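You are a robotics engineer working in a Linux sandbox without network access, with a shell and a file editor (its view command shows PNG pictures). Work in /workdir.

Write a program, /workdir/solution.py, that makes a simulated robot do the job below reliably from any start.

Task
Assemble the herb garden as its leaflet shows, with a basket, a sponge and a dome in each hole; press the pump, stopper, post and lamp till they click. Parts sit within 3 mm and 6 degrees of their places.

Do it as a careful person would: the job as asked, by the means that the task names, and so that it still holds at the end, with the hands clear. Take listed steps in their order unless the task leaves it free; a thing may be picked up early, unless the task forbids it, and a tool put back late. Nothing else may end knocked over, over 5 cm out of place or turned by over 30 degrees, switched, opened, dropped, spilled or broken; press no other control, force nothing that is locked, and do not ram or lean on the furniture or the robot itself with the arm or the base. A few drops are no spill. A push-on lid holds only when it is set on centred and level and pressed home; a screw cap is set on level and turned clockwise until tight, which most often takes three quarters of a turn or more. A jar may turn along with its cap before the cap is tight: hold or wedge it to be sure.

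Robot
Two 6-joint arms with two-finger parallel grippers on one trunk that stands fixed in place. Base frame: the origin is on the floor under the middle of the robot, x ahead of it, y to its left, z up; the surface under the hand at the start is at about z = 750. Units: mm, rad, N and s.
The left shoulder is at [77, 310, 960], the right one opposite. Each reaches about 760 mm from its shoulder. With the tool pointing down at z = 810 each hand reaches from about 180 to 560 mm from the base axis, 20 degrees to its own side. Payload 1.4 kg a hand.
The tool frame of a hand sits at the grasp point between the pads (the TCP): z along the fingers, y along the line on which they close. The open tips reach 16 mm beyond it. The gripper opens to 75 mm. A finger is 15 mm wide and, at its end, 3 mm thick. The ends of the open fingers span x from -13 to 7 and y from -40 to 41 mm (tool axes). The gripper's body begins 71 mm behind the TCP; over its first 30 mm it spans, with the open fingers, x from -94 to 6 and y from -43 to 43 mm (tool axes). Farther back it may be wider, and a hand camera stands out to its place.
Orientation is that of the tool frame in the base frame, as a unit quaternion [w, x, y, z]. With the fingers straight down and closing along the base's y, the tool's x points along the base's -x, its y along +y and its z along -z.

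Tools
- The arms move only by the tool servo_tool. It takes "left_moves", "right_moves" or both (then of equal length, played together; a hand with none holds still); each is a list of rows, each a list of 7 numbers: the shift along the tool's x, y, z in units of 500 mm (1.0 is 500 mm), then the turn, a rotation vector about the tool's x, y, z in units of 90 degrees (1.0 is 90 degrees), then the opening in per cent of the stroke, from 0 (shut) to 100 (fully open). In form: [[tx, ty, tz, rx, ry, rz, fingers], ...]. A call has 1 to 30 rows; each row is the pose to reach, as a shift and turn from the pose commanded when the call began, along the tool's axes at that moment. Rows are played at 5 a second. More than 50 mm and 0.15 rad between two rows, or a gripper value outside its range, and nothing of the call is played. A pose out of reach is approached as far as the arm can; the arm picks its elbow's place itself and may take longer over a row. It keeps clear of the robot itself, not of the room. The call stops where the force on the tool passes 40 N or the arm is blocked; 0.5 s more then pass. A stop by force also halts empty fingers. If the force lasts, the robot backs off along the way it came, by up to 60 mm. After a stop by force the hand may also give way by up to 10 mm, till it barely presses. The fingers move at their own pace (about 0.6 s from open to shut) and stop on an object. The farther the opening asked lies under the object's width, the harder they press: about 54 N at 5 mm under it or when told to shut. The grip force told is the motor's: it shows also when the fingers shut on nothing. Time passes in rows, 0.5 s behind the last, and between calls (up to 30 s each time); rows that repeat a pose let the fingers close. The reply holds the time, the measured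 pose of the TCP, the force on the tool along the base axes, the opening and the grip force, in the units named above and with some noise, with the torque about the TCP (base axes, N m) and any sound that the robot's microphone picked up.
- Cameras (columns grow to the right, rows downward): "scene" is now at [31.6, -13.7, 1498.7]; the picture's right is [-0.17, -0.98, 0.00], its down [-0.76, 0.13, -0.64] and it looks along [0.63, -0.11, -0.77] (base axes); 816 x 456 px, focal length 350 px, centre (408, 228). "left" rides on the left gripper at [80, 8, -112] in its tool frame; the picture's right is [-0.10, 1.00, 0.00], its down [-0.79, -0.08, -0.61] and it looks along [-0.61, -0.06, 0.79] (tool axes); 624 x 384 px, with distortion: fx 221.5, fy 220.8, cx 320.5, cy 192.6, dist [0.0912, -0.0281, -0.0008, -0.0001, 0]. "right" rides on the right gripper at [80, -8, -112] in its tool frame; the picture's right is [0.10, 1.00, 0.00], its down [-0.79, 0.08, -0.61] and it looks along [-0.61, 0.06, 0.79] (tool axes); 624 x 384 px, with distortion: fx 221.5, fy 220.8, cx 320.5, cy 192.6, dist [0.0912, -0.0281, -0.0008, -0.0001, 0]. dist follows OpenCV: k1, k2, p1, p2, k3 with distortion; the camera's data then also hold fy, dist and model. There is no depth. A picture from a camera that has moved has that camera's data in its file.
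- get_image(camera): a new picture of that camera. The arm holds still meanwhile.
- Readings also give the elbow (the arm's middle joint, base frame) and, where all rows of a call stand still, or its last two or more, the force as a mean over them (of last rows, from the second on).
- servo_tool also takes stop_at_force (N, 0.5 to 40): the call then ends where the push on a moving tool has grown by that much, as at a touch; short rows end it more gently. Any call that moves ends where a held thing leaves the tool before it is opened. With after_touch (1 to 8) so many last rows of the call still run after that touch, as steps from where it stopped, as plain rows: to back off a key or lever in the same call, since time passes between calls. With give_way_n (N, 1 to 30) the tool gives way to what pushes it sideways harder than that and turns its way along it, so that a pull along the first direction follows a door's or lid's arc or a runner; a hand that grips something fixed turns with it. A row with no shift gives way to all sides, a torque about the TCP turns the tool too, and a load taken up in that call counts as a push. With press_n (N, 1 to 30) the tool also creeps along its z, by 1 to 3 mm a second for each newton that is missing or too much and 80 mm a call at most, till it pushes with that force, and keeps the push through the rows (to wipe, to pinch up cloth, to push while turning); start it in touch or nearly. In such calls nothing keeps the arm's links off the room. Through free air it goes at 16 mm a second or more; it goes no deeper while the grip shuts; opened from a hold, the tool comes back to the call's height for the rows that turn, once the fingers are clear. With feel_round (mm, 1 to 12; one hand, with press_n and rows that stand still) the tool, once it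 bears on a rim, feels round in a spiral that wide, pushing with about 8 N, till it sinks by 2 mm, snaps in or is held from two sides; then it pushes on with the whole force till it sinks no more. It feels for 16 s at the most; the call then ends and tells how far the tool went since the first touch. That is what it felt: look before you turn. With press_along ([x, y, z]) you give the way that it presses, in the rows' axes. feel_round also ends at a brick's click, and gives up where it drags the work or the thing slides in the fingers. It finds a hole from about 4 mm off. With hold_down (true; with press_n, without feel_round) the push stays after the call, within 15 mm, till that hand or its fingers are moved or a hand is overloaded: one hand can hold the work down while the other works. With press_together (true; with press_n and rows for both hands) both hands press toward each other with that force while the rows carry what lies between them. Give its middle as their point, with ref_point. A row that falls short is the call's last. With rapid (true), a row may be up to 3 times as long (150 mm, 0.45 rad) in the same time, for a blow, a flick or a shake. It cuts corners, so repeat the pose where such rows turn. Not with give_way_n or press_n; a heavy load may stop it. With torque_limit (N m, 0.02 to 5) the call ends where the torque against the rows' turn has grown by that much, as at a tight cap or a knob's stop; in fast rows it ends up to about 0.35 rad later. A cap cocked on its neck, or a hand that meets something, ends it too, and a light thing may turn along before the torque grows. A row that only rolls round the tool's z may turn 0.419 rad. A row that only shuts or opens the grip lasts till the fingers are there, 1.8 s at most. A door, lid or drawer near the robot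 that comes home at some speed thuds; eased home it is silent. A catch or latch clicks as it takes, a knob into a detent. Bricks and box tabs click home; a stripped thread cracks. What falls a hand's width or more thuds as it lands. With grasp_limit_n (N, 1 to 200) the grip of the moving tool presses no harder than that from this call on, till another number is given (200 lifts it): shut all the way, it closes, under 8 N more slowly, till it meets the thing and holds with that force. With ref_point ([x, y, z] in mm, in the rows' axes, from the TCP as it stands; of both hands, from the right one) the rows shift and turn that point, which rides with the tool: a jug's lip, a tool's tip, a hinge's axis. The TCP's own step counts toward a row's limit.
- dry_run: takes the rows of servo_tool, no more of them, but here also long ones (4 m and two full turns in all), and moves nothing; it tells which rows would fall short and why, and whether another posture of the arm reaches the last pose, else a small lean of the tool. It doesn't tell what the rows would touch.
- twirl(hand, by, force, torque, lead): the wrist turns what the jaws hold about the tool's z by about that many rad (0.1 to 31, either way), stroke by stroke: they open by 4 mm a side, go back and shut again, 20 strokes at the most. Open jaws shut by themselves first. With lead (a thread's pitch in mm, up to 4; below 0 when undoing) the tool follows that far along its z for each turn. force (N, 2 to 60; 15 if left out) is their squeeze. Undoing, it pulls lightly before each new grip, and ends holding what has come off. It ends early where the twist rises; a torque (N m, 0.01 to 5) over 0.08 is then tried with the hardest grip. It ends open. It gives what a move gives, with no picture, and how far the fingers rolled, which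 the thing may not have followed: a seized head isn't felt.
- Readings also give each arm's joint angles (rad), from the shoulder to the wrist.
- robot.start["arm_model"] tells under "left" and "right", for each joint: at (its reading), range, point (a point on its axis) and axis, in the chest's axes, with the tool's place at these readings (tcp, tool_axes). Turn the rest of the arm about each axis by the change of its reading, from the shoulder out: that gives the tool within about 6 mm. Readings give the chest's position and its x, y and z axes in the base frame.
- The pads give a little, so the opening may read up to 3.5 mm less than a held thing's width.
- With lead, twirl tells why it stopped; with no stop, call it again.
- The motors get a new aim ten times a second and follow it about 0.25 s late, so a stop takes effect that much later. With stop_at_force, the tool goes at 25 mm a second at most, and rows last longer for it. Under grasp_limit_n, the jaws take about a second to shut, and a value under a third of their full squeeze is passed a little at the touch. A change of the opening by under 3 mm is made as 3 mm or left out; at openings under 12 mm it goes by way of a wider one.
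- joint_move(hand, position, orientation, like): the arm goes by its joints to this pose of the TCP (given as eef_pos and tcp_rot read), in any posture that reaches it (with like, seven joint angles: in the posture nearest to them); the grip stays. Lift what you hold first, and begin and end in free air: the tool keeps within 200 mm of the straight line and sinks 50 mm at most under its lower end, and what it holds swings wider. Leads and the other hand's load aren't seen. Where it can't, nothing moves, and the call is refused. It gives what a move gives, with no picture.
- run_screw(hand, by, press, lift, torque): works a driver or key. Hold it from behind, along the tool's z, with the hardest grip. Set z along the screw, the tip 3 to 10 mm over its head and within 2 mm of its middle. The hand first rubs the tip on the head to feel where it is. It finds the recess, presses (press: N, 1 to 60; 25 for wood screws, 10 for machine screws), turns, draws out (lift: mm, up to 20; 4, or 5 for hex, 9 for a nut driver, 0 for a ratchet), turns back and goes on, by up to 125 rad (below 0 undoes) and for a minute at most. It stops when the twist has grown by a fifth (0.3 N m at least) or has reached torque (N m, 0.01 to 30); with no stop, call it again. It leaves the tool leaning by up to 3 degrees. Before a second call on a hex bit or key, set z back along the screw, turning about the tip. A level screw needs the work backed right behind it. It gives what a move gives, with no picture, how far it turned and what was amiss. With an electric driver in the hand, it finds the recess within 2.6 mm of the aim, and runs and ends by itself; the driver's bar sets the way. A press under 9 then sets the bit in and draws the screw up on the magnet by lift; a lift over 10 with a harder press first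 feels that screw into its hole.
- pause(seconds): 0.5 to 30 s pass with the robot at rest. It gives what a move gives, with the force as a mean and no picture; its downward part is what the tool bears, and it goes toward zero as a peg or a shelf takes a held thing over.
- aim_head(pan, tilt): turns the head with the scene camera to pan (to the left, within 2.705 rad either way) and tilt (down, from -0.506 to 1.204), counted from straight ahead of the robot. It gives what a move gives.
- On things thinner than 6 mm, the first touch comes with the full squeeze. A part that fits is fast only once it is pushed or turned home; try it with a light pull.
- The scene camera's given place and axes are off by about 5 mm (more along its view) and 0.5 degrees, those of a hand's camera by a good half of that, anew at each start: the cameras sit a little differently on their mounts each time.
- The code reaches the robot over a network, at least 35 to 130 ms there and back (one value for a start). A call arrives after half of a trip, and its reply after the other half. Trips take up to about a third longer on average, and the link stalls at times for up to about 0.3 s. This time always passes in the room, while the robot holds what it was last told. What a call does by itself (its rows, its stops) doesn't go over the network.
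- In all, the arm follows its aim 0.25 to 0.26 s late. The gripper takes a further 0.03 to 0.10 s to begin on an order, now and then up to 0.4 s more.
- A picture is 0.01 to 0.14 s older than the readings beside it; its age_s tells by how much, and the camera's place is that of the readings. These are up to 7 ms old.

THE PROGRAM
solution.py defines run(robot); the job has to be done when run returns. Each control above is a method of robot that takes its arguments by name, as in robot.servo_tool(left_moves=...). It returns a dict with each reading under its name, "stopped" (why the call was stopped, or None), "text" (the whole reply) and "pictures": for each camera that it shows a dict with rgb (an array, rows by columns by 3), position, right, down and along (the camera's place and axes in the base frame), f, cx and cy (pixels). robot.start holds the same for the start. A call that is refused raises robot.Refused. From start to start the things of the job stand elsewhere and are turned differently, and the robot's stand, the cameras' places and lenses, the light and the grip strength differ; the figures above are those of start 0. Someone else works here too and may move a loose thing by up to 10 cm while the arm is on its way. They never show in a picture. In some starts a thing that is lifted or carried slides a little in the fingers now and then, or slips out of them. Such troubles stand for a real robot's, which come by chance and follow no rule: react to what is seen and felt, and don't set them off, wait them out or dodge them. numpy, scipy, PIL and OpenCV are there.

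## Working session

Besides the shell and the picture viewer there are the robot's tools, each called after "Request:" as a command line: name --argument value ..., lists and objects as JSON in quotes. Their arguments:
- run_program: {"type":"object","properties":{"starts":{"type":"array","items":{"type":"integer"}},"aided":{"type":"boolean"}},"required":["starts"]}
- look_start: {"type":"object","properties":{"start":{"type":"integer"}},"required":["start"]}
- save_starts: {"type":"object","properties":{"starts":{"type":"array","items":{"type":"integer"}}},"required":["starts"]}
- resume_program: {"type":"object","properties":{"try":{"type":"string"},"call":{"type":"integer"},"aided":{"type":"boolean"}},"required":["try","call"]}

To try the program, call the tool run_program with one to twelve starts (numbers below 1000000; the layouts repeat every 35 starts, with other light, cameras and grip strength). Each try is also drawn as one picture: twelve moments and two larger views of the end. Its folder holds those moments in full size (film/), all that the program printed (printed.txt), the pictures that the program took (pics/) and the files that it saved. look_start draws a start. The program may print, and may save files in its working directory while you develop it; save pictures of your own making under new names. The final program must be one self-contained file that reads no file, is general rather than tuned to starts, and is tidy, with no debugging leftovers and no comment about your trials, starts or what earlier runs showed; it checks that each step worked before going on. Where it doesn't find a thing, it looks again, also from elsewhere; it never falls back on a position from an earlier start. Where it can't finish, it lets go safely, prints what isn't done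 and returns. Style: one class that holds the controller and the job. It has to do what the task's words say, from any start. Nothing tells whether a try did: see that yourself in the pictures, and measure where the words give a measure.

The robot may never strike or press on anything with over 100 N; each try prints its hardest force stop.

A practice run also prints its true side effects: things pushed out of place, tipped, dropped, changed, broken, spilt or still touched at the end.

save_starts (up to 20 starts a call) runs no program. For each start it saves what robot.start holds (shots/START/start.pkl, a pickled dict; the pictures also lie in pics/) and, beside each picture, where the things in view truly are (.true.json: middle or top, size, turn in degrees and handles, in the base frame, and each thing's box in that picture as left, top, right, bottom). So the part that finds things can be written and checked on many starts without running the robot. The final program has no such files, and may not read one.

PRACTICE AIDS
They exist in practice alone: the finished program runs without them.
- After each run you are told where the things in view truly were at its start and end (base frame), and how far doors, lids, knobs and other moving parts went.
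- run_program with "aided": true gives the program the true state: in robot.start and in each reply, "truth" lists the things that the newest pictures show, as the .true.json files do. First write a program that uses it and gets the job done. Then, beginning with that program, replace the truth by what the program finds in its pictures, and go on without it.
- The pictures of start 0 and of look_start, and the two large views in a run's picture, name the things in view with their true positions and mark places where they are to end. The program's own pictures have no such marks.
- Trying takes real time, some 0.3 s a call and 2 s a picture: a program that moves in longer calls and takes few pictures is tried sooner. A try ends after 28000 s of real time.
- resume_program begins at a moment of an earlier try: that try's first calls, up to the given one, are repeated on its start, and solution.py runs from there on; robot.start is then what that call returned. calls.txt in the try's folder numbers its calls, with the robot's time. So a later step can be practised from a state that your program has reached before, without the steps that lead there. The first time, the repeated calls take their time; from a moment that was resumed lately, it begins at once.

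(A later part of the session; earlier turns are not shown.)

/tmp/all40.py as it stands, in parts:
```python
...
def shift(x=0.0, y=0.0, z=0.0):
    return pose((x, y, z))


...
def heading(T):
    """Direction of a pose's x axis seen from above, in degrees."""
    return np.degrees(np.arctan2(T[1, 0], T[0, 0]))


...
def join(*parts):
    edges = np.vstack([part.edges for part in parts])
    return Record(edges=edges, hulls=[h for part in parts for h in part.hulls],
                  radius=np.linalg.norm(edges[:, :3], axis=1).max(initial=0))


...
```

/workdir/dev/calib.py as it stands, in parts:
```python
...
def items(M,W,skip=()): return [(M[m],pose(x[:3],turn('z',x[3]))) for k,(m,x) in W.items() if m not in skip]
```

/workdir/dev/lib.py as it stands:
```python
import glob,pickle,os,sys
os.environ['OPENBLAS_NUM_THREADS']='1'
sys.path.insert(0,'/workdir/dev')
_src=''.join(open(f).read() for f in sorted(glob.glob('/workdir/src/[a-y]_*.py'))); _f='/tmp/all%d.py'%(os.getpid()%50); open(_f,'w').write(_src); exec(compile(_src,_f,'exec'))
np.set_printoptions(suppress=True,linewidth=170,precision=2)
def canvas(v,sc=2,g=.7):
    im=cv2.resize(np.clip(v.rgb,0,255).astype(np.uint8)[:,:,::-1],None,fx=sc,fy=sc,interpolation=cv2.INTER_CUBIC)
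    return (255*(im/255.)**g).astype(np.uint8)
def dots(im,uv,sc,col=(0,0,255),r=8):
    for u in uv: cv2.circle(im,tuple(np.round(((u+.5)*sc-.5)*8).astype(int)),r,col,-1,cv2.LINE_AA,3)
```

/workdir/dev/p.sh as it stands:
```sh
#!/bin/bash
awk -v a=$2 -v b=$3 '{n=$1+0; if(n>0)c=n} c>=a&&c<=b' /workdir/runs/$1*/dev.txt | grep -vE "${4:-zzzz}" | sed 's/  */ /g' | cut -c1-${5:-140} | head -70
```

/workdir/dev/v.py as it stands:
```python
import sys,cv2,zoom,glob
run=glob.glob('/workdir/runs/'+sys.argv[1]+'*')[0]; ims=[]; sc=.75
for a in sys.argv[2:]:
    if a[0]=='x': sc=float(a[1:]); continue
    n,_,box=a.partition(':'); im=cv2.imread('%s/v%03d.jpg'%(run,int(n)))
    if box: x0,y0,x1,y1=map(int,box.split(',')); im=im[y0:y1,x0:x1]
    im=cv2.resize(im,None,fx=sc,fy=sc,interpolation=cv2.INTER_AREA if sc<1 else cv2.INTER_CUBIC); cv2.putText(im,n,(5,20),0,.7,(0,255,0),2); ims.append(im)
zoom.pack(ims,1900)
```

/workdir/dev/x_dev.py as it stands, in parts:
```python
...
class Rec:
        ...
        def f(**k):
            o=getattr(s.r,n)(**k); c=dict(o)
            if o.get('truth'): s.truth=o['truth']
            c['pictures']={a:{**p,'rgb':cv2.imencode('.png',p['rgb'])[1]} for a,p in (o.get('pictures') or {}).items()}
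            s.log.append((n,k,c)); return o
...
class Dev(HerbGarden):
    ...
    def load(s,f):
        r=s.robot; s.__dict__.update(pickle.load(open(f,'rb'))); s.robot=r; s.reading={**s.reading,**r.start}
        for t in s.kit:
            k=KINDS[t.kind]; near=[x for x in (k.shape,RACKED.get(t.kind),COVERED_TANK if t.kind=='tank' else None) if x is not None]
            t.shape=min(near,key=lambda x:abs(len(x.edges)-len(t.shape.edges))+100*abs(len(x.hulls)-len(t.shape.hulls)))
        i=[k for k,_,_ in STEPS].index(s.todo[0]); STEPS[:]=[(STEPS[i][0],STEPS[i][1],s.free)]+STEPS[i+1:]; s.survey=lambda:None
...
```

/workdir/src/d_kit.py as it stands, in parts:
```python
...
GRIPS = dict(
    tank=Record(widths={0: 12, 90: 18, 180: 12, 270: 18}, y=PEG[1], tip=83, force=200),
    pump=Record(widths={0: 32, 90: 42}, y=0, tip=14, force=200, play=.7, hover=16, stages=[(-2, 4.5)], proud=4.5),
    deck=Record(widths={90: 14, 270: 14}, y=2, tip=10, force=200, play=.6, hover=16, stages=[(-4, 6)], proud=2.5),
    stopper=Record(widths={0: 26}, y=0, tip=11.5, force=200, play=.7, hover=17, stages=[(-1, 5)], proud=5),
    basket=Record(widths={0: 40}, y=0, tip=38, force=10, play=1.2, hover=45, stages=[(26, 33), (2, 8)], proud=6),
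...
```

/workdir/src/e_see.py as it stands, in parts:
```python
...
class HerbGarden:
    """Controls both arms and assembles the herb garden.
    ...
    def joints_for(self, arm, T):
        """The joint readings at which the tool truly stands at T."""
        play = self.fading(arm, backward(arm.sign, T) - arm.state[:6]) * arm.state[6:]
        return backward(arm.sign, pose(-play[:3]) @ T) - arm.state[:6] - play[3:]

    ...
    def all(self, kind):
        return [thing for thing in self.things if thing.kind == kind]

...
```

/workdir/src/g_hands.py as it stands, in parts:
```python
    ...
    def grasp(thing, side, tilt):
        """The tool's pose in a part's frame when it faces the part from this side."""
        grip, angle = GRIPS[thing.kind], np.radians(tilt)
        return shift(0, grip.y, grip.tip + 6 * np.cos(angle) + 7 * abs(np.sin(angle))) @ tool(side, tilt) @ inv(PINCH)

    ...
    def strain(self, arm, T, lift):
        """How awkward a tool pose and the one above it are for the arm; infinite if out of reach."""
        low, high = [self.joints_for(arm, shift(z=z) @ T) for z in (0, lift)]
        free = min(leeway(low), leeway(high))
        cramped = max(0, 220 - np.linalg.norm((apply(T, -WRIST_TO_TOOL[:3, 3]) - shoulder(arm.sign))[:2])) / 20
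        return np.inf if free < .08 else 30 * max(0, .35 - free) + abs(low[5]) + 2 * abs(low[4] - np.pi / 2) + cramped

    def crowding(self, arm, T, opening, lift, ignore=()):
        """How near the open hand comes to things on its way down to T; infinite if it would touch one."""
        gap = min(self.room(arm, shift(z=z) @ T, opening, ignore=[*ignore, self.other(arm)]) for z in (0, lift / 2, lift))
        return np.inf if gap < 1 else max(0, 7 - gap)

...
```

View /workdir/dev/m.png

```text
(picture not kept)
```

```bash
cd /workdir; cat src/c_camera.py; sed -n 1,84p src/b_shapes.py
```

```text
# ------------------------------------------------------------------------------- pictures

EDGE_WEIGHT = .4  # neighbouring edge points share their errors
EDGE_BIAS = 1.2  # pixels by which blur and glare may swell or shrink a thing all round


def tone(rgb):
    log = np.log(rgb + 8)
    return np.stack([log.mean(-1), log[..., 0] - log[..., 1], log[..., 2] - log[..., 1]], -1)


def unlike(tones, material):
    """How far tones lie from a material's, in units of its spread."""
    return np.sqrt(((tones - TONE[material]) / SPREAD[material]) ** 2 @ np.ones(3, np.float32))


def balance(picture):
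    """Gains of red, green and blue that give the trays' wood its usual colour, or None without wood."""
    rgb = cv2.blur(picture['rgb'].astype(np.float32), (5, 5))[::3, ::3].reshape(-1, 3)
    tones = tone(rgb)
    lit, warmth = tones[:, 0] > 4.2, tones[:, 1] - tones[:, 2]
    grey = np.median(tones[lit & (warmth < np.percentile(warmth[lit], 50))], 0)
    wood = rgb[(unlike(tones - (grey - TONE[WHITE]) * (0, 1, 1), WOOD) < 2.2) & (warmth > grey[1] - grey[2] + .4)]
    return np.float32((195, 154, 99) / np.median(wood, 0)) if len(wood) > 600 else None


def read_picture(picture, gains=1):
    u, _, v = np.linalg.svd(np.array([picture['right'], picture['down'], picture['along']], float).T)
    told = pose(picture['position'], u @ v)
    rgb = cv2.GaussianBlur(picture['rgb'].astype(np.float32), (0, 0), 0.7) * gains
    tones = tone(rgb)
    return Record(rgb=rgb, far=np.array([unlike(tones, material) for material in range(len(TONE))]), told=told, T=told,
                  focal=np.array([picture['f'], picture.get('fy', picture['f'])]),
                  centre=np.array([picture['cx'], picture['cy']]), dist=picture.get('dist', np.zeros(5)))


def project(view, points):
    """Pixels of points given in the camera's frame."""
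    depth = np.maximum(points[..., 2], 1)
    x, y = points[..., 0] / depth, points[..., 1] / depth
    k1, k2, p1, p2, k3 = view.dist
    r = np.minimum(x * x + y * y, 3.0)
    gain = 1 + r * (k1 + r * (k2 + r * k3))
    return np.stack([x * gain + 2 * p1 * x * y + p2 * (r + 2 * x * x),
                     y * gain + p1 * (r + 2 * y * y) + 2 * p2 * x * y], -1) * view.focal + view.centre


def in_picture(view, pixels):
    return ((pixels > 4) & (pixels < np.array(view.rgb.shape[1::-1]) - 5)).all(-1)


def sample(image, pixels):
    grid = pixels.reshape(-1, pixels.shape[-2], 2).astype(np.float32)
    values = cv2.remap(image, grid, None, cv2.INTER_LINEAR, borderMode=cv2.BORDER_REPLICATE)
    return values.reshape(*pixels.shape[:-1], -1)


def hidden(points, eye, hulls, margin):
    """Which points lie behind one of the convex bodies, grown by the margin."""
    covered = np.zeros(len(points), bool)
    for planes in hulls:
        along = (points - eye) @ planes[:, :3].T + 1e-9
        cut = (margin - planes[:, :3] @ eye - planes[:, 3]) / along
        covered |= np.where(along < 0, cut, 0).max(1, initial=0) < np.where(along > 0, cut, 1).min(1, initial=1)
    return covered


def clearance(points, hulls):
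    """Least distance from the points to the convex bodies; negative inside."""
    return min([(points @ planes[:, :3].T + planes[:, 3]).max(1).min() for planes in hulls], default=np.inf)


def outline(view, shape, T, covers=()):
    """Edge points that show of a shape at T, with the covers (shape, pose) in the way.

    Poses are in the camera's frame. The normals are in pixels and point into the material.
    """
    edges, eye = shape.edges, inv(T)[:3, 3]
    sight = unit(eye - edges[:, :3])
    one, other = (edges[:, 6:9] * sight).sum(1), (edges[:, 9:12] * sight).sum(1)
    creased = (edges[:, 12] > 0) & (one > .15) & (other > .15)
    index = np.flatnonzero(creased | ((one > 0) != (other > 0)))
    seen = apply(T, edges[index, :3])
    index = index[(seen[:, 2] > 20) & in_picture(view, project(view, seen))]
    index = index[~hidden(edges[index, :3], eye, shape.hulls, -0.4)]
    for cover, place in covers:
        if len(index):
            back = inv(place)
            index = index[~hidden(apply(back @ T, edges[index, :3]), back[:3, 3], cover.hulls, 0.8)]
    points, along, one, other = np.split(edges[index, :12], 4, 1)
    creased, bend = creased[index], (one * other).sum(1, keepdims=True)
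    along = np.where(bend > .8, unit(np.cross(one + other, sight[index])), along)
    inward = np.where(creased[:, None], other * bend - one, -one - other)
    pixels = project(view, apply(T, points))
    normals = unit(project(view, apply(T, points + .1 * along)) - pixels)[:, ::-1] * (-1, 1)
    normals *= np.sign(((project(view, apply(T, points + .1 * inward)) - pixels) * normals).sum(1))[:, None]
    return Record(index=index, points=points, pixels=pixels, normals=normals,
                  material=np.where(creased, LIT, edges[index, 13]).astype(int))


def find_edges(view, line, reach):
    """For each outline point the offset (pixels) to the fitting edge nearby, and its weight."""
    steps = np.arange(-reach - 1.5, reach + 1.6, .5)
    across = line.pixels[:, None] + steps[:, None] * line.normals[:, None]
    along = (line.normals[:, ::-1] * (-1, 1))[:, None]
    colour = sum(sample(view.rgb, across + k * along) for k in (-1, 0, 1)) / 3
    far = unlike(tone(colour), line.material[:, None])
    contrast = np.linalg.norm(colour[:, 4:] - colour[:, :-4], axis=-1)
    before, middle, after = contrast[:, :-2], contrast[:, 1:-1], contrast[:, 2:]
    weight = np.clip((middle - 5) / 20, 0, 1) * np.clip((far[:, :-6] - far[:, 6:]) / .2, 0, 1)
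    weight *= (middle >= before) & (middle > after)
    best = np.arange(len(weight)), (weight * middle ** .3 * np.exp(-.5 * (steps[3:-3] / reach) ** 2)).argmax(1)
    curve = np.minimum(before[best] - 2 * middle[best] + after[best], -1e-6)
    return np.clip(steps[3:-3][best[1]] + .25 * (before[best] - after[best]) / curve, -reach, reach), weight[best]


def unlike_at(view, material, pixels):
    columns, rows = np.moveaxis(np.clip(pixels + .5, 0, np.array(view.rgb.shape[1::-1]) - 1).astype(int), -1, 0)
    return view.far[material, rows, columns]


def filling(view, material, pixels):
    """How well each set of pixels shows the material, from 0 to 1."""
    return (in_picture(view, pixels) / (1 + (unlike_at(view, material, pixels) / 1.7) ** 4)).mean(-1)


def agreement(view, line, pixels, gap):
    """How well the outline would fit at each set of pixels, from 0 to 1."""
    inner = unlike_at(view, line.material, pixels + gap * line.normals)
    outer = unlike_at(view, line.material, pixels - gap * line.normals)
    alike = np.where(line.material == LIT, .5, 1 / (1 + (inner / 2.2) ** 4))
    return (alike * np.tanh(np.maximum(outer - inner, 0)) * in_picture(view, pixels)).mean(-1)


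def slopes(view, line, T):
    """Pixels that each outline point moves along its normal per twist of the shape, and of the camera."""
    seen = apply(T, line.points)
    pull = np.stack([((project(view, seen + step) - line.pixels) * line.normals).sum(1)
                     for step in .01 * np.eye(3)], 1) / .01
    own = pull @ T[:3, :3]
    return np.c_[own, np.cross(line.points, own)], -np.c_[pull, np.cross(seen, pull)]


def trusted(weight, misfit, reach):
    return weight / (1 + (misfit * 2.5 / reach) ** 2) ** 2


def robust_step(slope, offset, weight, reach, prior, drift):
    """The step that best explains the offsets, outliers aside, and the information it rests on.

    prior is the information held before, about a point from which the estimate is off by drift.
    """
    step = np.zeros(len(prior))
    for _ in range(4):
        weighted = slope.T * trusted(weight, offset - slope @ step, reach)
        total = prior + weighted @ slope
        step = np.linalg.solve(total, weighted @ offset - prior @ drift)
    return step, total


# --------------------------------------------------------------------------------- shapes

# Log brightness, log red/green and log blue/green of each material, then their spreads.
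# LIT stands for the brighter, upward side of a crease within one material.
WHITE, BLACK, SLATE, GREEN, BLUE, BROWN, CLEAR, WOOD, STEEL, LIT = range(10)
TONE, SPREAD = np.split(np.float32([
    [5.3, .05, -.07, .40, .10, .12], [3.6, .08, -.08, .65, .13, .16], [4.0, .04, -.04, .60, .10, .15],
    [4.5, -.45, -.52, .60, .22, .25], [4.7, -.36, .33, .60, .22, .25], [3.7, .29, -.30, .55, .13, .17],
    [5.0, -.05, -.03, .45, .17, .17], [5.0, .24, -.43, .45, .11, .13], [4.7, .06, -.08, .50, .15, .18],
    [7.0, 0, 0, .5, 99, 99]]), 2, 1)


def circle(radius, z, x=0.0, y=0.0):
    angle = np.arange(36) * 2 * np.pi / 36
    return np.c_[x + radius * np.cos(angle), y + radius * np.sin(angle), np.full(36, float(z))]


def oblong(width, depth, z, x=0.0, y=0.0, corner=0.0):
    points = []
    for k, (a, b) in enumerate(((1, 1), (-1, 1), (-1, -1), (1, -1))):
        for angle in (np.linspace(0, 1, 6 if corner else 1) + k) * np.pi / 2:
            points.append((x + a * (width / 2 - corner) + corner * np.cos(angle),
                           y + b * (depth / 2 - corner) + corner * np.sin(angle), z))
    return np.array(points, float)


def hull(points):
    """Planes of the convex body round the points."""
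    return np.unique(ConvexHull(np.reshape(points, (-1, 3))).equations.round(4), axis=0)


def loft(rings, material, rims=None, sides=True, hole=False, crease=False, solid=True, step=3.0):
    """Edges and body of the surface through rings listed from the bottom up.

    An edge point holds its place, direction, the normals of its two faces, whether it shows as
    a crease, and its material. Of the rings, only those in rims give edges.
    """
    A = np.array(rings)
    B = np.roll(A, -1, 1)
    walls = unit(np.cross(B[:-1] - A[:-1] + B[1:] - A[1:], A[1:] - A[:-1] + B[1:] - B[:-1]))
    up = np.zeros_like(A[:1]) + (0, 0, 1)
    faces = np.concatenate([-up, -walls if hole else walls, up])
    lines = [(A[i], B[i], faces[i], faces[i + 1], crease and i == len(A) - 1)
             for i in (range(len(A)) if rims is None else rims)]
    if sides and not hole:
        lines += [(A[i], A[i + 1], np.roll(wall, 1, 0), wall, False) for i, wall in enumerate(walls)]
    edges = []
    for *line, creased in lines:
        for a, b, one, other in zip(*line):
            count = max(1, int(np.linalg.norm(b - a) / step + 0.53))
            edges += [np.r_[a + (k + .5) / count * (b - a), unit(b - a), one, other, creased, material]
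                      for k in range(count)]
    thinned = A[:, ::3] if A.shape[1] > 24 else A
    return Record(edges=np.reshape(edges, (-1, 14)), hulls=[hull(thinned)] if solid and not hole else [])


def block(width, depth, low, high, material, x=0.0, y=0.0, corner=0.0, **options):
    return loft([oblong(width, depth, z, x, y, corner) for z in (low, high)], material, **options)


def lathe(profile, material, x=0.0, y=0.0, **options):
    return loft([circle(radius, z, x, y) for radius, z in profile], material, **options)


def without(shape, x, y):
    """The shape less its edges within these ranges of x and y, where two faces run into one."""
    inside = (np.digitize(shape.edges[:, 0], x) == 1) & (np.digitize(shape.edges[:, 1], y) == 1)
    return Record(edges=shape.edges[~inside], hulls=shape.hulls, radius=shape.radius)


def frame(width, depth, wall, low, high):
    """Four walls that hide things and can be hit, but give no edges."""
    plain = dict(material=WHITE, rims=(), sides=False)
    return join(*[part for side in (-.5, .5) for part in (
        block(width - wall, wall, low, high, y=side * (depth - wall), **plain),
        block(wall, depth - wall, low, high, x=side * (width - wall), **plain))])


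def join(*parts):
    edges = np.vstack([part.edges for part in parts])
    return Record(edges=edges, hulls=[h for part in parts for h in part.hulls],
                  radius=np.linalg.norm(edges[:, :3], axis=1).max(initial=0))
```

```bash
cd /workdir/dev; cat th.py; cat slides.py; for d in /workdir/runs/019*; do echo $(basename $d) $(awk '/PLAN post/{f=1} /PLAN lamp/{f=0} f&&/look/&&/held/' $d/dev.txt | sed -E 's/ +/ /g' | awk '{for(i=1;i<=NF;i++) if($i ~ /^w\[/){printf "%s%s ", $3,$(i-1); break}}'); done
```

```text
from lib import *
import sys
from multiprocessing import Pool
DATA=pickle.load(open('held.pkl','rb'))
class G(HerbGarden):
    def __init__(s): pass
    def in_view(s,v,t): return inv(v.mount)@t.T
    def covers(s,v): return [(None,FINGERS[k],inv(v.mount)@shift(y=k*v.opening/2)) for k in FINGERS]+[(None,PALM,inv(v.mount))]
exec(os.environ.get('PATCH',''))
def one(a):
    kind,i=a; d=DATA[kind][i]; p=dict(d['pic']); p['rgb']=cv2.imdecode(p['rgb'],1); v=read_picture(p,d['gains']); v.mount=d['mount']; v.opening=d['opening']
    g=G(); K=KINDS[kind]; true=v.mount@d['T']; rng=np.random.default_rng(i); out=[]
    pin=inv(true)@PINCH; pin=pose(pin[:3,3])@spin(heading(pin@spin(90))-90)
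    if abs(pin[:2,3]).max()>8: return None
    true=true@pin@shift(y=(inv(true@pin)@PINCH)[1,3]*0)@inv(pin)
    for mode in range(3):
        e=rng.normal(size=6)*[.8,.2,1,.004,.012,.004]
        if mode==1: e[2]+=rng.uniform(3,9)
        if mode==2: e[4]+=rng.choice([-1,1])*.2
        t=Record(kind=kind,shape=K.shape,material=K.material,core=K.core,T=true@pin@from_twist(e)@inv(pin),match=None)
        r=g.refit(v,t,KNOCKED if mode==2 else SLIPPED,pin)
        g.match_one(v,t,covariance(GRIPPED,pin),(7,5,4,3,3,2,2))
        f=pin.copy(); f[:3,3]=0; x=to_twist(inv(true@f)@t.T@f); out.append([r,x[0],x[1],x[2],np.degrees(x[4]),g.likeness(v,t)])
    return out
if __name__=='__main__':
  for kind in sys.argv[1:] or DATA:
    R=np.array([r for r in Pool(4).map(one,[(kind,i) for i in range(len(DATA[kind]))]) if r],float); s='%-7s like %.2f '%(kind,np.median(R[:,0,5]))
    for m,name in enumerate(('still','slid','knock')):
        r=R[:,m]; s+='| %s refit %2d%% x %4.1f±%.1f z %4.1f±%.1f p ±%.1f bad %2d%% '%(name,100*r[:,0].mean(),r[:,1].mean(),r[:,1].std(),r[:,3].mean(),r[:,3].std(),r[:,4].std(),100*np.mean((abs(r[:,1])>2.2)|(abs(r[:,3])>4)))
    print(s,flush=True)
import pickle,glob,numpy as np,re,sys
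from scipy.spatial.transform import Rotation as R
for d in sorted(glob.glob('/workdir/runs/'+sys.argv[1]+'*')):
    st,log=pickle.load(open(d+'/log.pkl','rb')); L=open(d+'/dev.txt').read().split('\n'); out=[]; eps=[]
    for l in L:
        if 'PLAN' in l and 'NO' not in l: kind,side=l.split()[2:4]
        if ' slide ' in l: kind=None
        if re.match(r' *\d+ down',l) and kind: eps.append([kind,side,int(l.split()[0])+1,None])
        if re.match(r' *\d+ hover',l) and eps and eps[-1][3] is None: eps[-1][3]=int(l.split()[0])
    for kind,side,a,b in eps:
        if b is None: continue
        rel=[]
        for i in range(a-1,b):
            n,k,c=log[i]
            if n=='get_image': continue
            xs=[x for x in c.get('truth',[]) if kind==x['name'].split()[-1]]
            if not xs: continue
            h=np.array(c[side+'_eef_pos']); w,x,y,z=c[side+'_tcp_rot']; M=R.from_quat([x,y,z,w]).as_matrix()
            t=min(xs,key=lambda x:np.linalg.norm(h-x['centre']))
            rel.append((i+1,t['centre'][2]-(h+M@[0,0,10])[2],c[side+'_opening'],t['tilt']))
        z=[r[1] for r in rel]
        for p,q in zip(rel,rel[1:]):
            if q[1]-p[1]<-4.5: out.append('%d%s %.0f op%.0f>%.0f T%d'%(q[0],kind[:2],q[1]-p[1],p[2],q[2],q[3]))
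    print(d[-3:],' | '.join(out))
019_start117 r0.89 r0.19 l0.75 s0.10 r0.32 l0.86 s0.27
019_start118 r0.91 r0.15 l0.73 s0.01 r0.17 l0.78 s0.11 r0.19 l0.80 s0.12
019_start119 r0.87 r0.12 l0.59 s0.00 r0.18 l0.68 s0.00 r0.18 l0.72 s0.00
019_start120 r0.85 r0.22 l0.74 s0.02 r0.26 l0.61 s0.09
019_start121 r0.66 r0.14 l0.70 s0.07 r0.10 l0.76 s0.12
019_start122
019_start123 r0.77 r0.17 l0.63 s0.00 r0.11 l0.67 s0.06 r0.17 l0.70 s0.06
019_start124 r0.81 r0.19 l0.71 s0.04 r0.20 l0.77 s0.06
019_start125 r0.66 r0.13 l0.76 s0.00 r0.11 l0.71 s0.00 r0.09 l0.81 s0.00
019_start126 r0.79 r0.23 l0.64 s0.00 r0.21 l0.05 s0.00 r0.28 l0.05 s0.00 r0.13 l0.62 s0.03 r0.11 r0.17 l0.34 s0.02 r0.39 r0.39
019_start127 r0.68 r0.07 l0.57 s0.00 r0.13 l0.73 s0.00 r0.12 l0.73 s0.00
019_start128 r0.76 r0.09 l0.61 s0.00 r0.05 l0.76 s0.06
```

```bash
cd /workdir/dev; python3 slides.py 019; python3 slides.py 018; ./p.sh 019_start122 0 64 'find|discover|look' 150
```

```text
117 210sp -5 op23>23 T2 | 320do -5 op47>47 T1
118 186ba -8 op39>38 T1 | 266sp -6 op23>23 T0 | 280do -11 op51>47 T1
119 
120 125ba -6 op38>38 T1 | 147ba -5 op39>39 T0 | 182sp -5 op22>22 T1 | 201sp -5 op23>23 T0 | 298do -6 op47>47 T1 | 317do -6 op47>47 T2
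121 
122 
123 268do -7 op53>49 T6
124 76st -5 op23>23 T1 | 150ba -5 op38>38 T1 | 167ba -5 op38>38 T1 | 243sp -6 op24>24 T0 | 259do -19 op51>47 T2
125 149ba -9 op39>38 T2 | 167ba -5 op38>38 T1 | 183ba -5 op38>38 T1 | 238sp -5 op23>23 T1 | 254sp -5 op23>23 T1 | 313do -5 op47>47 T1 | 328do -5 op47>47 T1
126 325po -28 op26>26 T1
127 87st -5 op23>23 T1 | 147ba -5 op38>38 T1 | 164ba -6 op39>39 T0 | 236sp -9 op23>23 T2 | 250do -21 op51>47 T3 | 290do -6 op47>47 T1 | 305do -6 op47>47 T0
128 273sp -5 op23>23 T2 | 287do -5 op51>51 T10 | 328do -6 op47>47 T1 | 344do -5 op47>47 T1
105 
106 233sp -7 op22>22 T18
107 
108 
109 169ba -5 op38>38 T1 | 186sp -5 op24>24 T1 | 241sp -5 op24>24 T0 | 258do -5 op48>48 T4
110 
111 127ba -6 op38>38 T8 | 186sp -5 op23>23 T1 | 222sp -5 op24>22 T2
112 160ba -5 op39>39 T1 | 312do -5 op47>47 T1 | 367do -5 op47>47 T2
113 
114 141ba -7 op38>38 T2 | 214sp -6 op23>23 T3
115 89st -5 op23>23 T1 | 180ba -6 op38>38 T1 | 234sp -5 op22>22 T1 | 267do -16 op51>47 T2 | 269do -5 op47>47 T2 | 317do -9 op47>47 T4
116 
 10 slide right 8/8
 14 confirm tank 0.69
 15 down r [ 0.6 -0.2 0.4 | 0.1 -0.1 0.0] F [-4.9 -0.7 0.6] op 38.1 
 18 slid r [ 9.6 1.2 -2.6 | -0.3 -1.6 -0.6] F [ 8.3 2.2 -3.3] op 17.8 
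 19 slid r [ 0.9 0.9 -1.0 | 0.1 -0.5 0.1] F [ 6. 1.8 -3.9] op 17.8 
 23 confirm tank 0.68
 23 PLAN pump left at [219.1 145. 774. ] to [273.5 -66.4 756. ] yaw -89 -> -90 tilt 0 0 0.1s
 27 confirm pump 0.65
 28 down l [ -0.5 1.2 -0.7 | 0.1 0.2 0.1] F [-0.4 -2.2 2.2] op 52.1 
 35 hover l [ -0.7 -0.7 3.5 | -0.2 -0.1 -0.1] F [0.5 0.9 0.1] op 31.3 ERR [-0.7 -0.7 -0. ]
 36 in -2 l [ 0.4 -0.1 1.3 | -0.1 -0.2 0.1] F [-0.8 -0.2 5.1] op 31.3 ERR [-0.6 -1.1 -0.2]
 40 seated pump 0.65 -> 0.65 [ 0. -0. -0.] [0. 0. 0.]
 true seat-part ERR [-1. -1.5 -1.5]
 40 PRESS pump left yaw 0 tilt 0
 45 press 4 l [ 1.2 0.1 1.7 | -0.0 -0.2 0.2] F [ 1.3 -3.8 5.2] op 16.2 
 46 press 10 l [ 1.0 0.3 1.1 | 0.1 -0.3 0.1] F [ 1. -1.8 9.4] op 16.2 
 47 press 15 l [ 0.6 0.4 0.3 | 0.1 -0.3 0.1] F [-2.2 3.6 13.4] op 16.2 
 48 press 19 l [ 1.6 0.9 -0.3 | 0.1 -0.4 0.2] F [-0.7 -0.1 18.1] op 16.2 
 49 HEARD 'snap'
 49 press 23 l [ 0.4 0.5 -1.8 | 0.1 -0.3 0.1] F [-0.1 0.1 21.1] op 16.2 snap 
 50 eased l [ 0.5 -0.6 1.3 | -0.2 0.0 0.2] F [-2.2 2.1 0.8] op 16.2 
NO PLAN deck
 51 SETBACK no deck can be taken to its seat
NO PLAN deck
 54 SETBACK no deck can be taken to its seat
NO PLAN deck
 56 SETBACK no deck can be taken to its seat
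NO PLAN deck
 58 SETBACK no deck can be taken to its seat
NO PLAN deck
 60 SETBACK no deck can be taken to its seat
```

```bash
cd /workdir/dev; cat > sq.py <<'E'
import pickle,glob,sys,numpy as np
for d in sorted(glob.glob('/workdir/runs/'+sys.argv[1]+'*')):
    st,log=pickle.load(open(d+'/log.pkl','rb')); out=[]
    for i,(n,k,c) in enumerate(log):
        if n=='servo_tool' and k.get('grasp_limit_n',200)<200:
            side='left' if 'left_moves' in k else 'right'
            p=log[i-1][2]; q=log[i+1][2]
            out.append('%d:%.0f>%.1f(%.0f)>%.1f(%.0f) %.1fs'%(k['grasp_limit_n'],p[side+'_opening'],c[side+'_opening'],c[side+'_finger_force'],q[side+'_opening'],q[side+'_finger_force'],c['time_s']-p['time_s']))
    print(d[-3:],' '.join(out))
E
python3 sq.py 019 | cut -c1-520 | sed -n '2,3p;8,9p;11,12p'
```

```text
118 10:60>38.4(11)>38.4(11) 2.4s 10:60>39.1(14)>39.0(14) 2.5s 10:60>38.6(12)>38.6(11) 3.1s 10:60>38.6(6)>38.6(6) 2.4s 5:47>23.2(5)>23.2(5) 2.3s 5:47>23.2(4)>0.0(12) 2.6s 5:47>23.2(4)>23.2(5) 2.4s 5:47>23.2(5)>23.2(5) 2.4s 5:47>22.7(7)>22.7(7) 2.4s 8:67>50.8(9)>46.8(8) 5.8s 8:66>47.0(7)>47.0(7) 2.8s 8:67>46.9(7)>46.9(6) 2.9s 8:67>46.9(5)>46.9(6) 2.2s
119 10:60>38.5(13)>38.5(13) 2.6s 10:60>39.1(8)>39.1(8) 2.4s 10:60>39.1(10)>39.1(10) 2.9s 10:60>38.5(13)>38.5(13) 2.6s 5:48>22.0(8)>22.0(8) 2.4s 5:47>20.7(21)>21.8(9) 3.1s 5:47>22.3(7)>22.3(8) 2.4s 5:47>22.1(7)>22.1(6) 3.1s 5:47>24.3(3)>24.1(3) 2.4s 8:67>51.1(11)>49.0(7) 5.8s 8:66>47.0(10)>47.0(11) 2.9s 8:67>47.0(11)>47.0(11) 2.9s 8:67>47.3(6)>47.3(6) 2.3s
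124 10:60>38.8(14)>38.8(14) 2.4s 10:60>38.4(12)>38.4(12) 2.5s 10:60>38.4(11)>38.4(10) 2.3s 10:60>38.1(10)>38.1(10) 2.4s 5:47>23.5(6)>23.5(5) 2.6s 5:47>23.1(6)>23.1(6) 2.4s 5:47>23.5(5)>23.5(5) 2.5s 5:47>24.1(4)>24.1(4) 2.4s 8:67>51.3(7)>47.3(5) 5.7s 8:66>47.3(7)>47.3(7) 2.8s 8:67>46.9(8)>46.9(8) 2.3s 8:67>47.3(7)>47.3(7) 2.3s
125 10:60>39.0(12)>39.0(12) 2.4s 10:60>38.4(12)>38.7(7) 2.4s 10:60>38.4(10)>38.4(11) 2.3s 10:60>38.4(12)>38.4(12) 2.4s 5:46>22.1(7)>22.4(7) 2.3s 5:47>23.4(5)>23.4(4) 2.3s 5:47>23.0(4)>23.0(4) 2.7s 5:47>22.7(6)>22.7(6) 2.4s 8:67>51.2(11)>28.2(0) 5.8s 8:67>46.7(11)>46.7(10) 2.6s 8:67>47.0(6)>47.0(7) 2.4s 8:67>47.0(10)>47.0(10) 2.4s 8:67>46.7(10)>46.7(9) 2.3s
127 10:60>39.0(14)>39.0(13) 2.4s 10:60>39.2(7)>39.2(7) 2.4s 10:60>38.5(12)>38.5(12) 2.4s 10:60>38.8(7)>38.8(7) 2.4s 5:47>23.0(5)>23.0(5) 2.4s 5:47>23.2(4)>23.3(5) 2.4s 5:47>23.2(3)>23.2(4) 2.4s 5:47>23.3(3)>23.3(4) 2.6s 8:67>51.4(7)>47.0(7) 5.9s 8:66>47.3(8)>47.3(7) 2.9s 8:67>47.0(12)>47.0(12) 2.5s 8:67>46.9(11)>46.9(11) 2.4s
128 10:60>39.0(8)>39.0(8) 2.4s 10:60>38.4(12)>38.4(13) 2.4s 10:60>38.7(12)>38.7(12) 3.1s 10:60>38.7(14)>38.7(14) 2.6s 5:47>22.1(7)>22.4(8) 2.4s 5:47>23.4(4)>23.4(3) 2.6s 5:47>20.8(11)>21.4(9) 2.9s 5:47>21.4(9)>21.4(10) 2.6s 5:47>23.4(4)>23.4(4) 2.6s 8:67>51.2(8)>50.6(5) 5.8s 8:66>47.0(8)>47.0(7) 2.9s 8:67>47.0(6)>47.0(6) 2.4s 8:67>47.4(6)>47.4(6) 2.2s
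```

```bash
cd /workdir/dev; cat > sq2.py <<'E'
import pickle,glob,sys,numpy as np
d=glob.glob('/workdir/runs/'+sys.argv[1]+'*')[0]
st,log=pickle.load(open(d+'/log.pkl','rb')); m=0
for i,(n,k,c) in enumerate(log):
    if n=='servo_tool' and k.get('grasp_limit_n',200)==8 and m<2:
        m+=1; side='left' if 'left_moves' in k else 'right'
        print(i+1,np.round(k[side+'_moves'],3).tolist(),c['text'][:300].replace('\n',' | '))
        for j in range(i-2,i+2):
            c=log[j][2]; h=np.array(c[side+'_eef_pos']); xs=[x for x in c.get('truth',[]) if 'dome' in x['name']]
            t=min(xs,key=lambda x:np.linalg.norm(h-x['centre']))
            print('  ',j+1,log[j][0],c['time_s'],h,c[side+'_opening'],c[side+'_finger_force'],t['centre'],t['tilt'])
E
python3 sq2.py 019_start127; python3 sq.py 018 | grep -oE '^[0-9]+| 8:[^ ]* [^ ]*' | tr '\n' ' ' | sed -E 's/ (1[0-9][0-9]) /\n\1 /g' | cut -c1-170
```

```text
249 [[-0.0, 0.0, -0.0, -0.0, -0.0, -0.0, 0.0], [-0.0, 0.0, -0.0, -0.0, -0.0, -0.0, 0.0]] time_s: 523.8 | left_eef_pos: [351.4, 327.5, 792.3] | left_tcp_rot: [-0.013, 0.009, 1.0, -0.002] | left_force: [0.6, -0.4, 3.1] | left_mean force: [0.13, -0.58, 2.46] | left_moment: [0.07, -0.01, 0.03] | left_opening: 51.4 | left_finger_force: 6.9 | left_joint angles: [-0.082, 0.504, 0.0, 1.991, 0.672, 1.567, -0.09
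105
106 107  8:67>46.7(11)>46.7(11) 3.0s  8:67>46.9(6)>46.9(6) 2.2s  8:67>46.9(11)>46.9(11) 2.4s  8:67>47.1(6)>47.1(7) 2.3s
108 109  8:67>48.1(6)>48.1(5) 3.1s  8:67>47.0(8)>47.0(8) 2.4s  8:67>47.2(7)>47.2(7) 2.9s  8:67>46.8(10)>46.8(11) 2.3s  8:67>47.2(8)>47.2(7) 2.3s
110  8:67>47.4(8)>47.4(8) 2.4s  8:67>47.4(10)>47.4(10) 2.4s  8:67>47.4(6)>47.4(6) 2.4s  8:67>47.0(6)>47.0(7) 2.9s
111 112  8:68>46.8(8)>46.8(8) 2.4s  8:67>47.2(7)>47.2(7) 2.9s  8:67>46.8(8)>46.8(8) 2.3s  8:67>47.0(7)>47.0(6) 2.4s
113  8:67>47.3(8)>47.3(8) 2.2s  8:67>46.8(8)>46.8(8) 2.9s  8:67>46.8(11)>46.8(11) 2.4s  8:67>47.3(8)>47.3(7) 2.9s
114 115  8:67>51.2(8)>47.1(7) 5.9s  8:67>46.8(12)>46.8(12) 2.4s  8:67>46.8(12)>46.8(12) 2.4s  8:67>47.1(7)>47.1(7) 2.3s
116  8:67>46.7(6)>46.7(6) 2.4s  8:67>46.7(11)>46.7(11) 2.4s  8:67>46.7(10)>46.7(11) 2.4s  8:67>46.7(10)>46.7(11) 2.4s Traceback (most recent call last):
  File "/workdir/dev/sq2.py", line 9, in <module>
    c=log[j][2]; h=np.array(c[side+'_eef_pos']); xs=[x for x in c.get('truth',[]) if 'dome' in x['name']]
                            ~^^^^^^^^^^^^^^^^^
KeyError: 'left_eef_pos'
```

```bash
cd /workdir/dev; sed -i 's/for j in range(i-2,i+2):/for j in range(i-1,i+2):/; s/c\[.text.\]\[:300\]/c["text"][-420:]/' sq2.py; python3 sq2.py 019_start127 | cut -c1-620;  ./p.sh 019_start127 244 256 zzz 150; python3 v.py 019_start127 247 251 x0.6
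```

```text
249 [[-0.0, 0.0, -0.0, -0.0, -0.0, -0.0, 0.0], [-0.0, 0.0, -0.0, -0.0, -0.0, -0.0, 0.0]] 1.5] | right_mean force: [-0.09, 1.56, -0.92] | right_moment: [-0.04, 0.02, -0.04] | right_opening: 38.2 | right_finger_force: 0.0 | right_joint angles: [-1.229, 0.023, 0.0, 1.676, 1.283, 1.522, -0.225] | right_elbow: [69.2, -325.1, 1224.0] | left joints allow a turn about the tool's z of: [1.92, -2.269] | chest position: [0.0, 0.0, 959.9] | chest axes: [[1.0, 0.0, 0.0], [0.0, 1.0, 0.0], [0.0, 0.0, 1.0]] | head pan, tilt: [-0.23, 1.176]
   248 servo_tool 517.9 [351.5 325.6 793.3] 67.3 0.0 [352.0, 323.0, 792.0] 0
   249 servo_tool 523.8 [351.4 327.5 792.3] 51.4 6.9 [352.0, 325.0, 792.0] 0
   250 servo_tool 525.9 [351.7 326.4 833. ] 47.0 7.4 [352.0, 326.0, 812.0] 3
265 [[0.0, 0.0, 0.0, 0.0, -0.0, -0.0, 0.0], [0.0, 0.0, 0.0, 0.0, -0.0, -0.0, 0.0]]  0.1] | right_mean force: [-0.15, 1.12, -0.65] | right_moment: [-0.03, 0.04, -0.03] | right_opening: 38.2 | right_finger_force: 0.0 | right_joint angles: [-1.23, 0.024, 0.0, 1.674, 1.283, 1.522, -0.225] | right_elbow: [69.2, -325.1, 1224.0] | left joints allow a turn about the tool's z of: [2.269, -1.92] | chest position: [0.0, 0.0, 959.9] | chest axes: [[1.0, 0.0, 0.0], [0.0, 1.0, 0.0], [0.0, 0.0, 1.0]] | head pan, tilt: [-0.23, 1.176]
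   264 servo_tool 553.1 [350.7 250.3 795.8] 66.0 0.1 [352.0, 250.0, 792.0] 0
   265 servo_tool 556.0 [350.6 250.7 795.6] 47.3 7.5 [352.0, 251.0, 792.0] 0
   266 servo_tool 557.6 [351.  250.3 836.7] 47.3 7.0 [353.0, 251.0, 832.0] 0
245 look l [ -0.1 0.2 -0.4 | 0.1 -0.1 -0.0] ta75 de68 st95 ba57 ba75 sp76 sp84
245 seated sponge 0.63 -> 0.63 [-0. -0. -0.] [0. 0. 0.]
 true seat-part ERR [ 0.4 -0.6 -0.9]
245 PLAN dome left at [356.3 326. 774. ] to [318. 2.1 823.7] yaw 1 -> 14 tilt 0 0 0.0s
247 look l [ 3.0 -0.8 5.3 | -0.3 -0.4 0.3] do00
247 confirm dome 0.82
248 down l [ -0.3 0.9 -1.2 | 0.2 0.2 0.3] F [0.8 0. 1.8] op 67.3 
251 REFIT dome 0.35 -> 0.86 [ -0.9 -0.1 -17.5 | -0.0 0.5 0.1]
251 look l [ -0.2 1.6 0.2 | 0.0 0.0 -0.0] held [ 0.0 -0.2 0.1 | 0.0 -0.0 0.0] 0.79 w[-0.3 1.5 0.1] do00 do78
253 look l [ 0.2 1.7 -1.5 | 0.2 -0.1 0.2] held [ 0.1 -0.0 0.3 | 0.0 -0.0 0.0] 0.79 w[ 0.5 2.3 -1.5] ta88 de50 st92 do00 do78 ba85 ba88 ba87 ba83 sp56 
256 look l [ -0.7 0.1 -0.1 | 0.0 0.0 -0.1] held [ 0.0 -0.0 0.2 | 0.0 -0.1 0.0] 0.78 w[-0.8 -0.1 -0.3] ta85 de52 st96 do00 do77 ba84 ba84 ba83 sp59 sp7
256 hover l [ -0.6 -0.6 -0.8 | 0.1 0.0 -0.3] F [ 0.4 -0.3 -0.4] op 47.0 ERR [ 1. 0.1 -0.7]
```

View /workdir/dev/m.png

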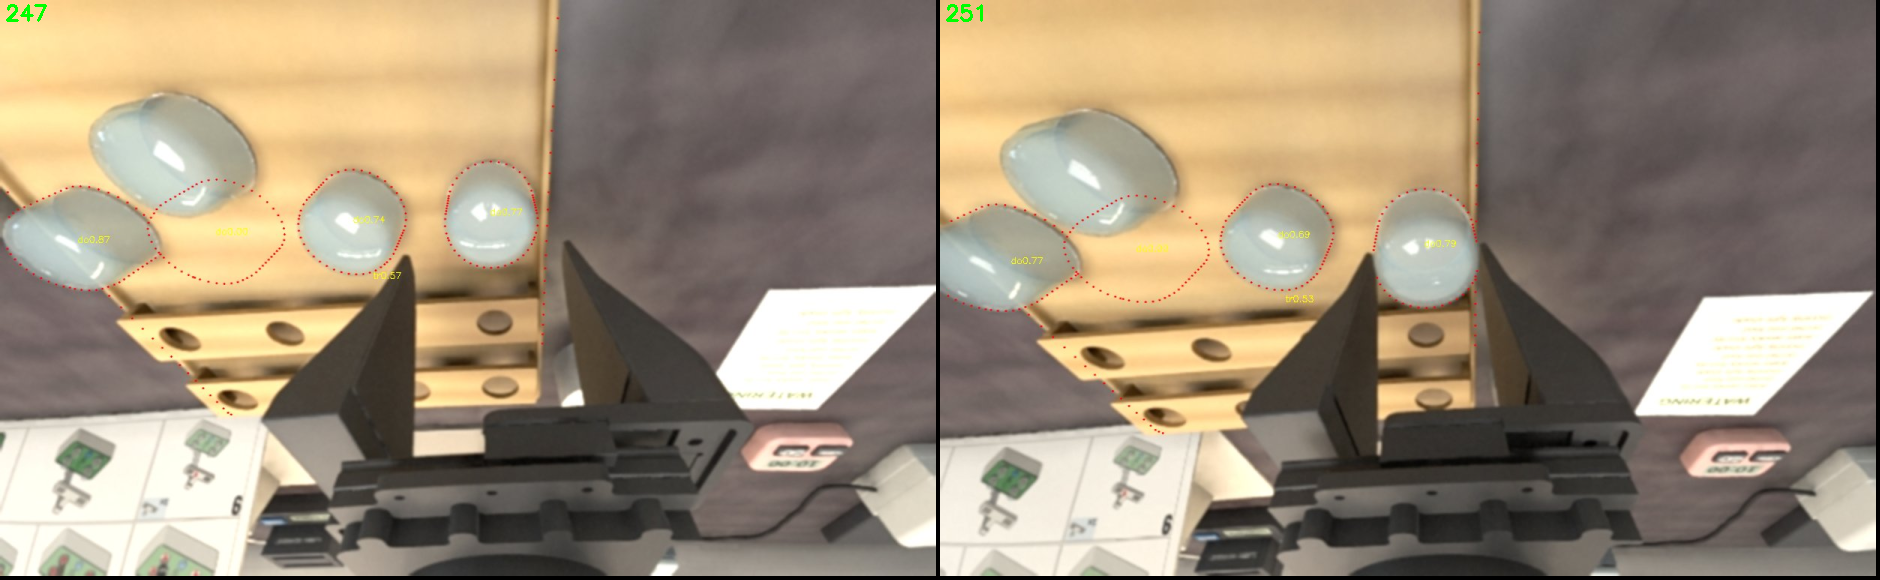

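```bash
cd /workdir/dev; cat lib.py; ls /workdir/runs/019_start122/*.pkl; cat > d122.py <<'E'
from lib import *
import sys,glob
f=sorted(glob.glob('/workdir/runs/019_start122/state_*_deck.pkl'))[0]
import __main__
__main__.Record=Record
g=HerbGarden.__new__(HerbGarden); g.__dict__.update(pickle.load(open(f,'rb')))
deck=g.all('deck')[0]; target=g.tank.T@shift(z=68)
print('deck',deck.T[:3,3],heading(deck.T),'tank',g.tank.T[:3,3],heading(g.tank.T),[ (t.kind,t.T[:2,3].round(),round(heading(t.T))) for t in g.things if t.kind in('post','lamp','tray','stopper')])
for arm in g.arms:
  for side,width in GRIPS['deck'].widths.items():
    for tilt in (0,12,24,36,48):
        gr=g.grasp(deck,side,tilt); A=deck.T@gr; B=target@gr
        print(arm.name,side,tilt,'take %.1f %.1f'%(g.strain(arm,A,45),g.crowding(arm,A,30,45,[deck])),np.round(g.joints_for(arm,A),1),'put %.1f %.1f'%(g.strain(arm,B,36),g.crowding(arm,B,26,36,[deck])),np.round(g.joints_for(arm,B),1)) if arm is g.right else 0
E
python3 d122.py
cat > so.py <<'E'
import pickle,glob,sys,numpy as np
for run,call,kind,side in (('019_start118',217,'sponge','left'),('019_start125',35,'pump','left'),('019_start126',325,'post','right')):
    st,log=pickle.load(open('/workdir/runs/'+run+'/log.pkl','rb'))
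    for j in range(call-4,call+1):
        n,k,c=log[j]
        if n!='servo_tool': continue
        h=np.array(c[side+'_eef_pos']); t=min([x for x in c['truth'] if kind in x['name']],key=lambda x:np.linalg.norm(h-x['centre']))
        print(run[-3:],j+1,len(k[side+'_moves']),c['time_s'],h,c[side+'_opening'],t['centre'],t['tilt'])
E
python3 so.py
```

```text
import glob,pickle,os,sys
os.environ['OPENBLAS_NUM_THREADS']='1'
sys.path.insert(0,'/workdir/dev')
_src=''.join(open(f).read() for f in sorted(glob.glob('/workdir/src/[a-y]_*.py'))); _f='/tmp/all%d.py'%(os.getpid()%50); open(_f,'w').write(_src); exec(compile(_src,_f,'exec'))
np.set_printoptions(suppress=True,linewidth=170,precision=2)
def canvas(v,sc=2,g=.7):
    im=cv2.resize(np.clip(v.rgb,0,255).astype(np.uint8)[:,:,::-1],None,fx=sc,fy=sc,interpolation=cv2.INTER_CUBIC)
    return (255*(im/255.)**g).astype(np.uint8)
def dots(im,uv,sc,col=(0,0,255),r=8):
    for u in uv: cv2.circle(im,tuple(np.round(((u+.5)*sc-.5)*8).astype(int)),r,col,-1,cv2.LINE_AA,3)
/workdir/runs/019_start122/log.pkl
/workdir/runs/019_start122/looks.pkl
/workdir/runs/019_start122/state_10_pump.pkl
/workdir/runs/019_start122/state_51_deck.pkl
/workdir/runs/019_start122/state_54_deck.pkl
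/workdir/runs/019_start122/state_56_deck.pkl
/workdir/runs/019_start122/state_58_deck.pkl
/workdir/runs/019_start122/state_60_deck.pkl
deck [ 247.12 -394.96  774.  ] -90.27729894890463 tank [273.43 -66.04 750.  ] -89.90338350093707 [('tray', array([ 330., -396.]), 90), ('tray', array([343., 215.]), 90), ('lamp', array([ 455., -396.]), -90), ('post', array([ 448., -316.]), 89), ('stopper', array([222., 254.]), 0)]
right 90 0 take 0.4 inf [-0.4  0.2  2.4  0.6  1.6 -0.4] put 0.8 0.0 [0.7 0.4 1.9 0.9 1.6 0.8]
right 90 12 take 0.8 inf [-0.5  0.   2.6  0.4  1.5 -0.4] put 1.1 0.1 [0.8 0.3 2.  0.7 1.7 0.8]
right 90 24 take 3.6 inf [-0.5 -0.1  2.7  0.2  1.4 -0.5] put 1.5 inf [0.9 0.2 2.2 0.5 1.9 0.9]
right 90 36 take 10.6 inf [-0.7 -0.2  2.9 -0.   1.2 -0.5] put 2.0 inf [1.  0.1 2.3 0.4 2.1 0.9]
right 90 48 take inf inf [-0.8 -0.3  3.1 -0.3  1.  -0.6] put 2.4 inf [1.1 0.1 2.4 0.2 2.3 1. ]
right 270 0 take inf 0.0 [-0.6 -0.   2.7  0.5  1.6  2.6] put inf 0.0 [ 0.9  0.2  2.1  0.8  1.6 -2.2]
right 270 12 take inf 0.0 [-0.5  0.1  2.5  0.8  1.7  2.7] put inf 0.0 [ 0.8  0.3  2.   1.   1.4 -2.3]
right 270 24 take inf 0.0 [-0.4  0.3  2.3  1.   1.7  2.8] put inf 0.0 [ 0.8  0.5  1.8  1.2  1.3 -2.4]
right 270 36 take inf 0.0 [-0.4  0.5  2.1  1.2  1.8  2.9] put inf 0.0 [ 0.7  0.7  1.6  1.4  1.2 -2.5]
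right 270 48 take inf inf [-0.3  0.7  1.9  1.4  1.8  2.9] put inf 0.0 [ 0.6  0.8  1.4  1.7  1.1 -2.7]
118 215 6 451.0 [425.6 202.  829.6] 47.0 [428.0, 200.0, 802.0] 0
118 216 2 453.6 [424.5 202.3 827.6] 23.2 [428.0, 200.0, 802.0] 0
118 217 5 456.4 [425.1 203.3 869. ] 0.0 [428.0, 199.0, 802.0] 0
118 218 3 457.6 [425.1 203.3 869.1] 0.0 [428.0, 199.0, 802.0] 0
125 32 2 90.6 [268.3 144.1 801.2] 41.3 [270.0, 146.0, 795.0] 0
125 33 6 92.4 [268.2 143.9 840.4] 41.3 [270.0, 146.0, 833.0] 0
125 35 24 94.8 [287.5 105.2 897. ] 0.0 [272.0, 145.0, 795.0] 0
125 36 3 96.0 [287.5 105.3 897. ] 0.0 [272.0, 145.0, 795.0] 0
126 322 6 666.3 [ 546.2 -413.2  900.7] 46.7 [548.0, -415.0, 865.0] 0
126 323 2 667.4 [ 545.  -413.6  895. ] 46.7 [548.0, -415.0, 865.0] 0
126 324 2 668.6 [ 545.  -413.7  895. ] 26.2 [548.0, -415.0, 865.0] 0
126 325 5 670.2 [ 543.7 -413.7  930.3] 26.2 [542.0, -416.0, 872.0] 1
```

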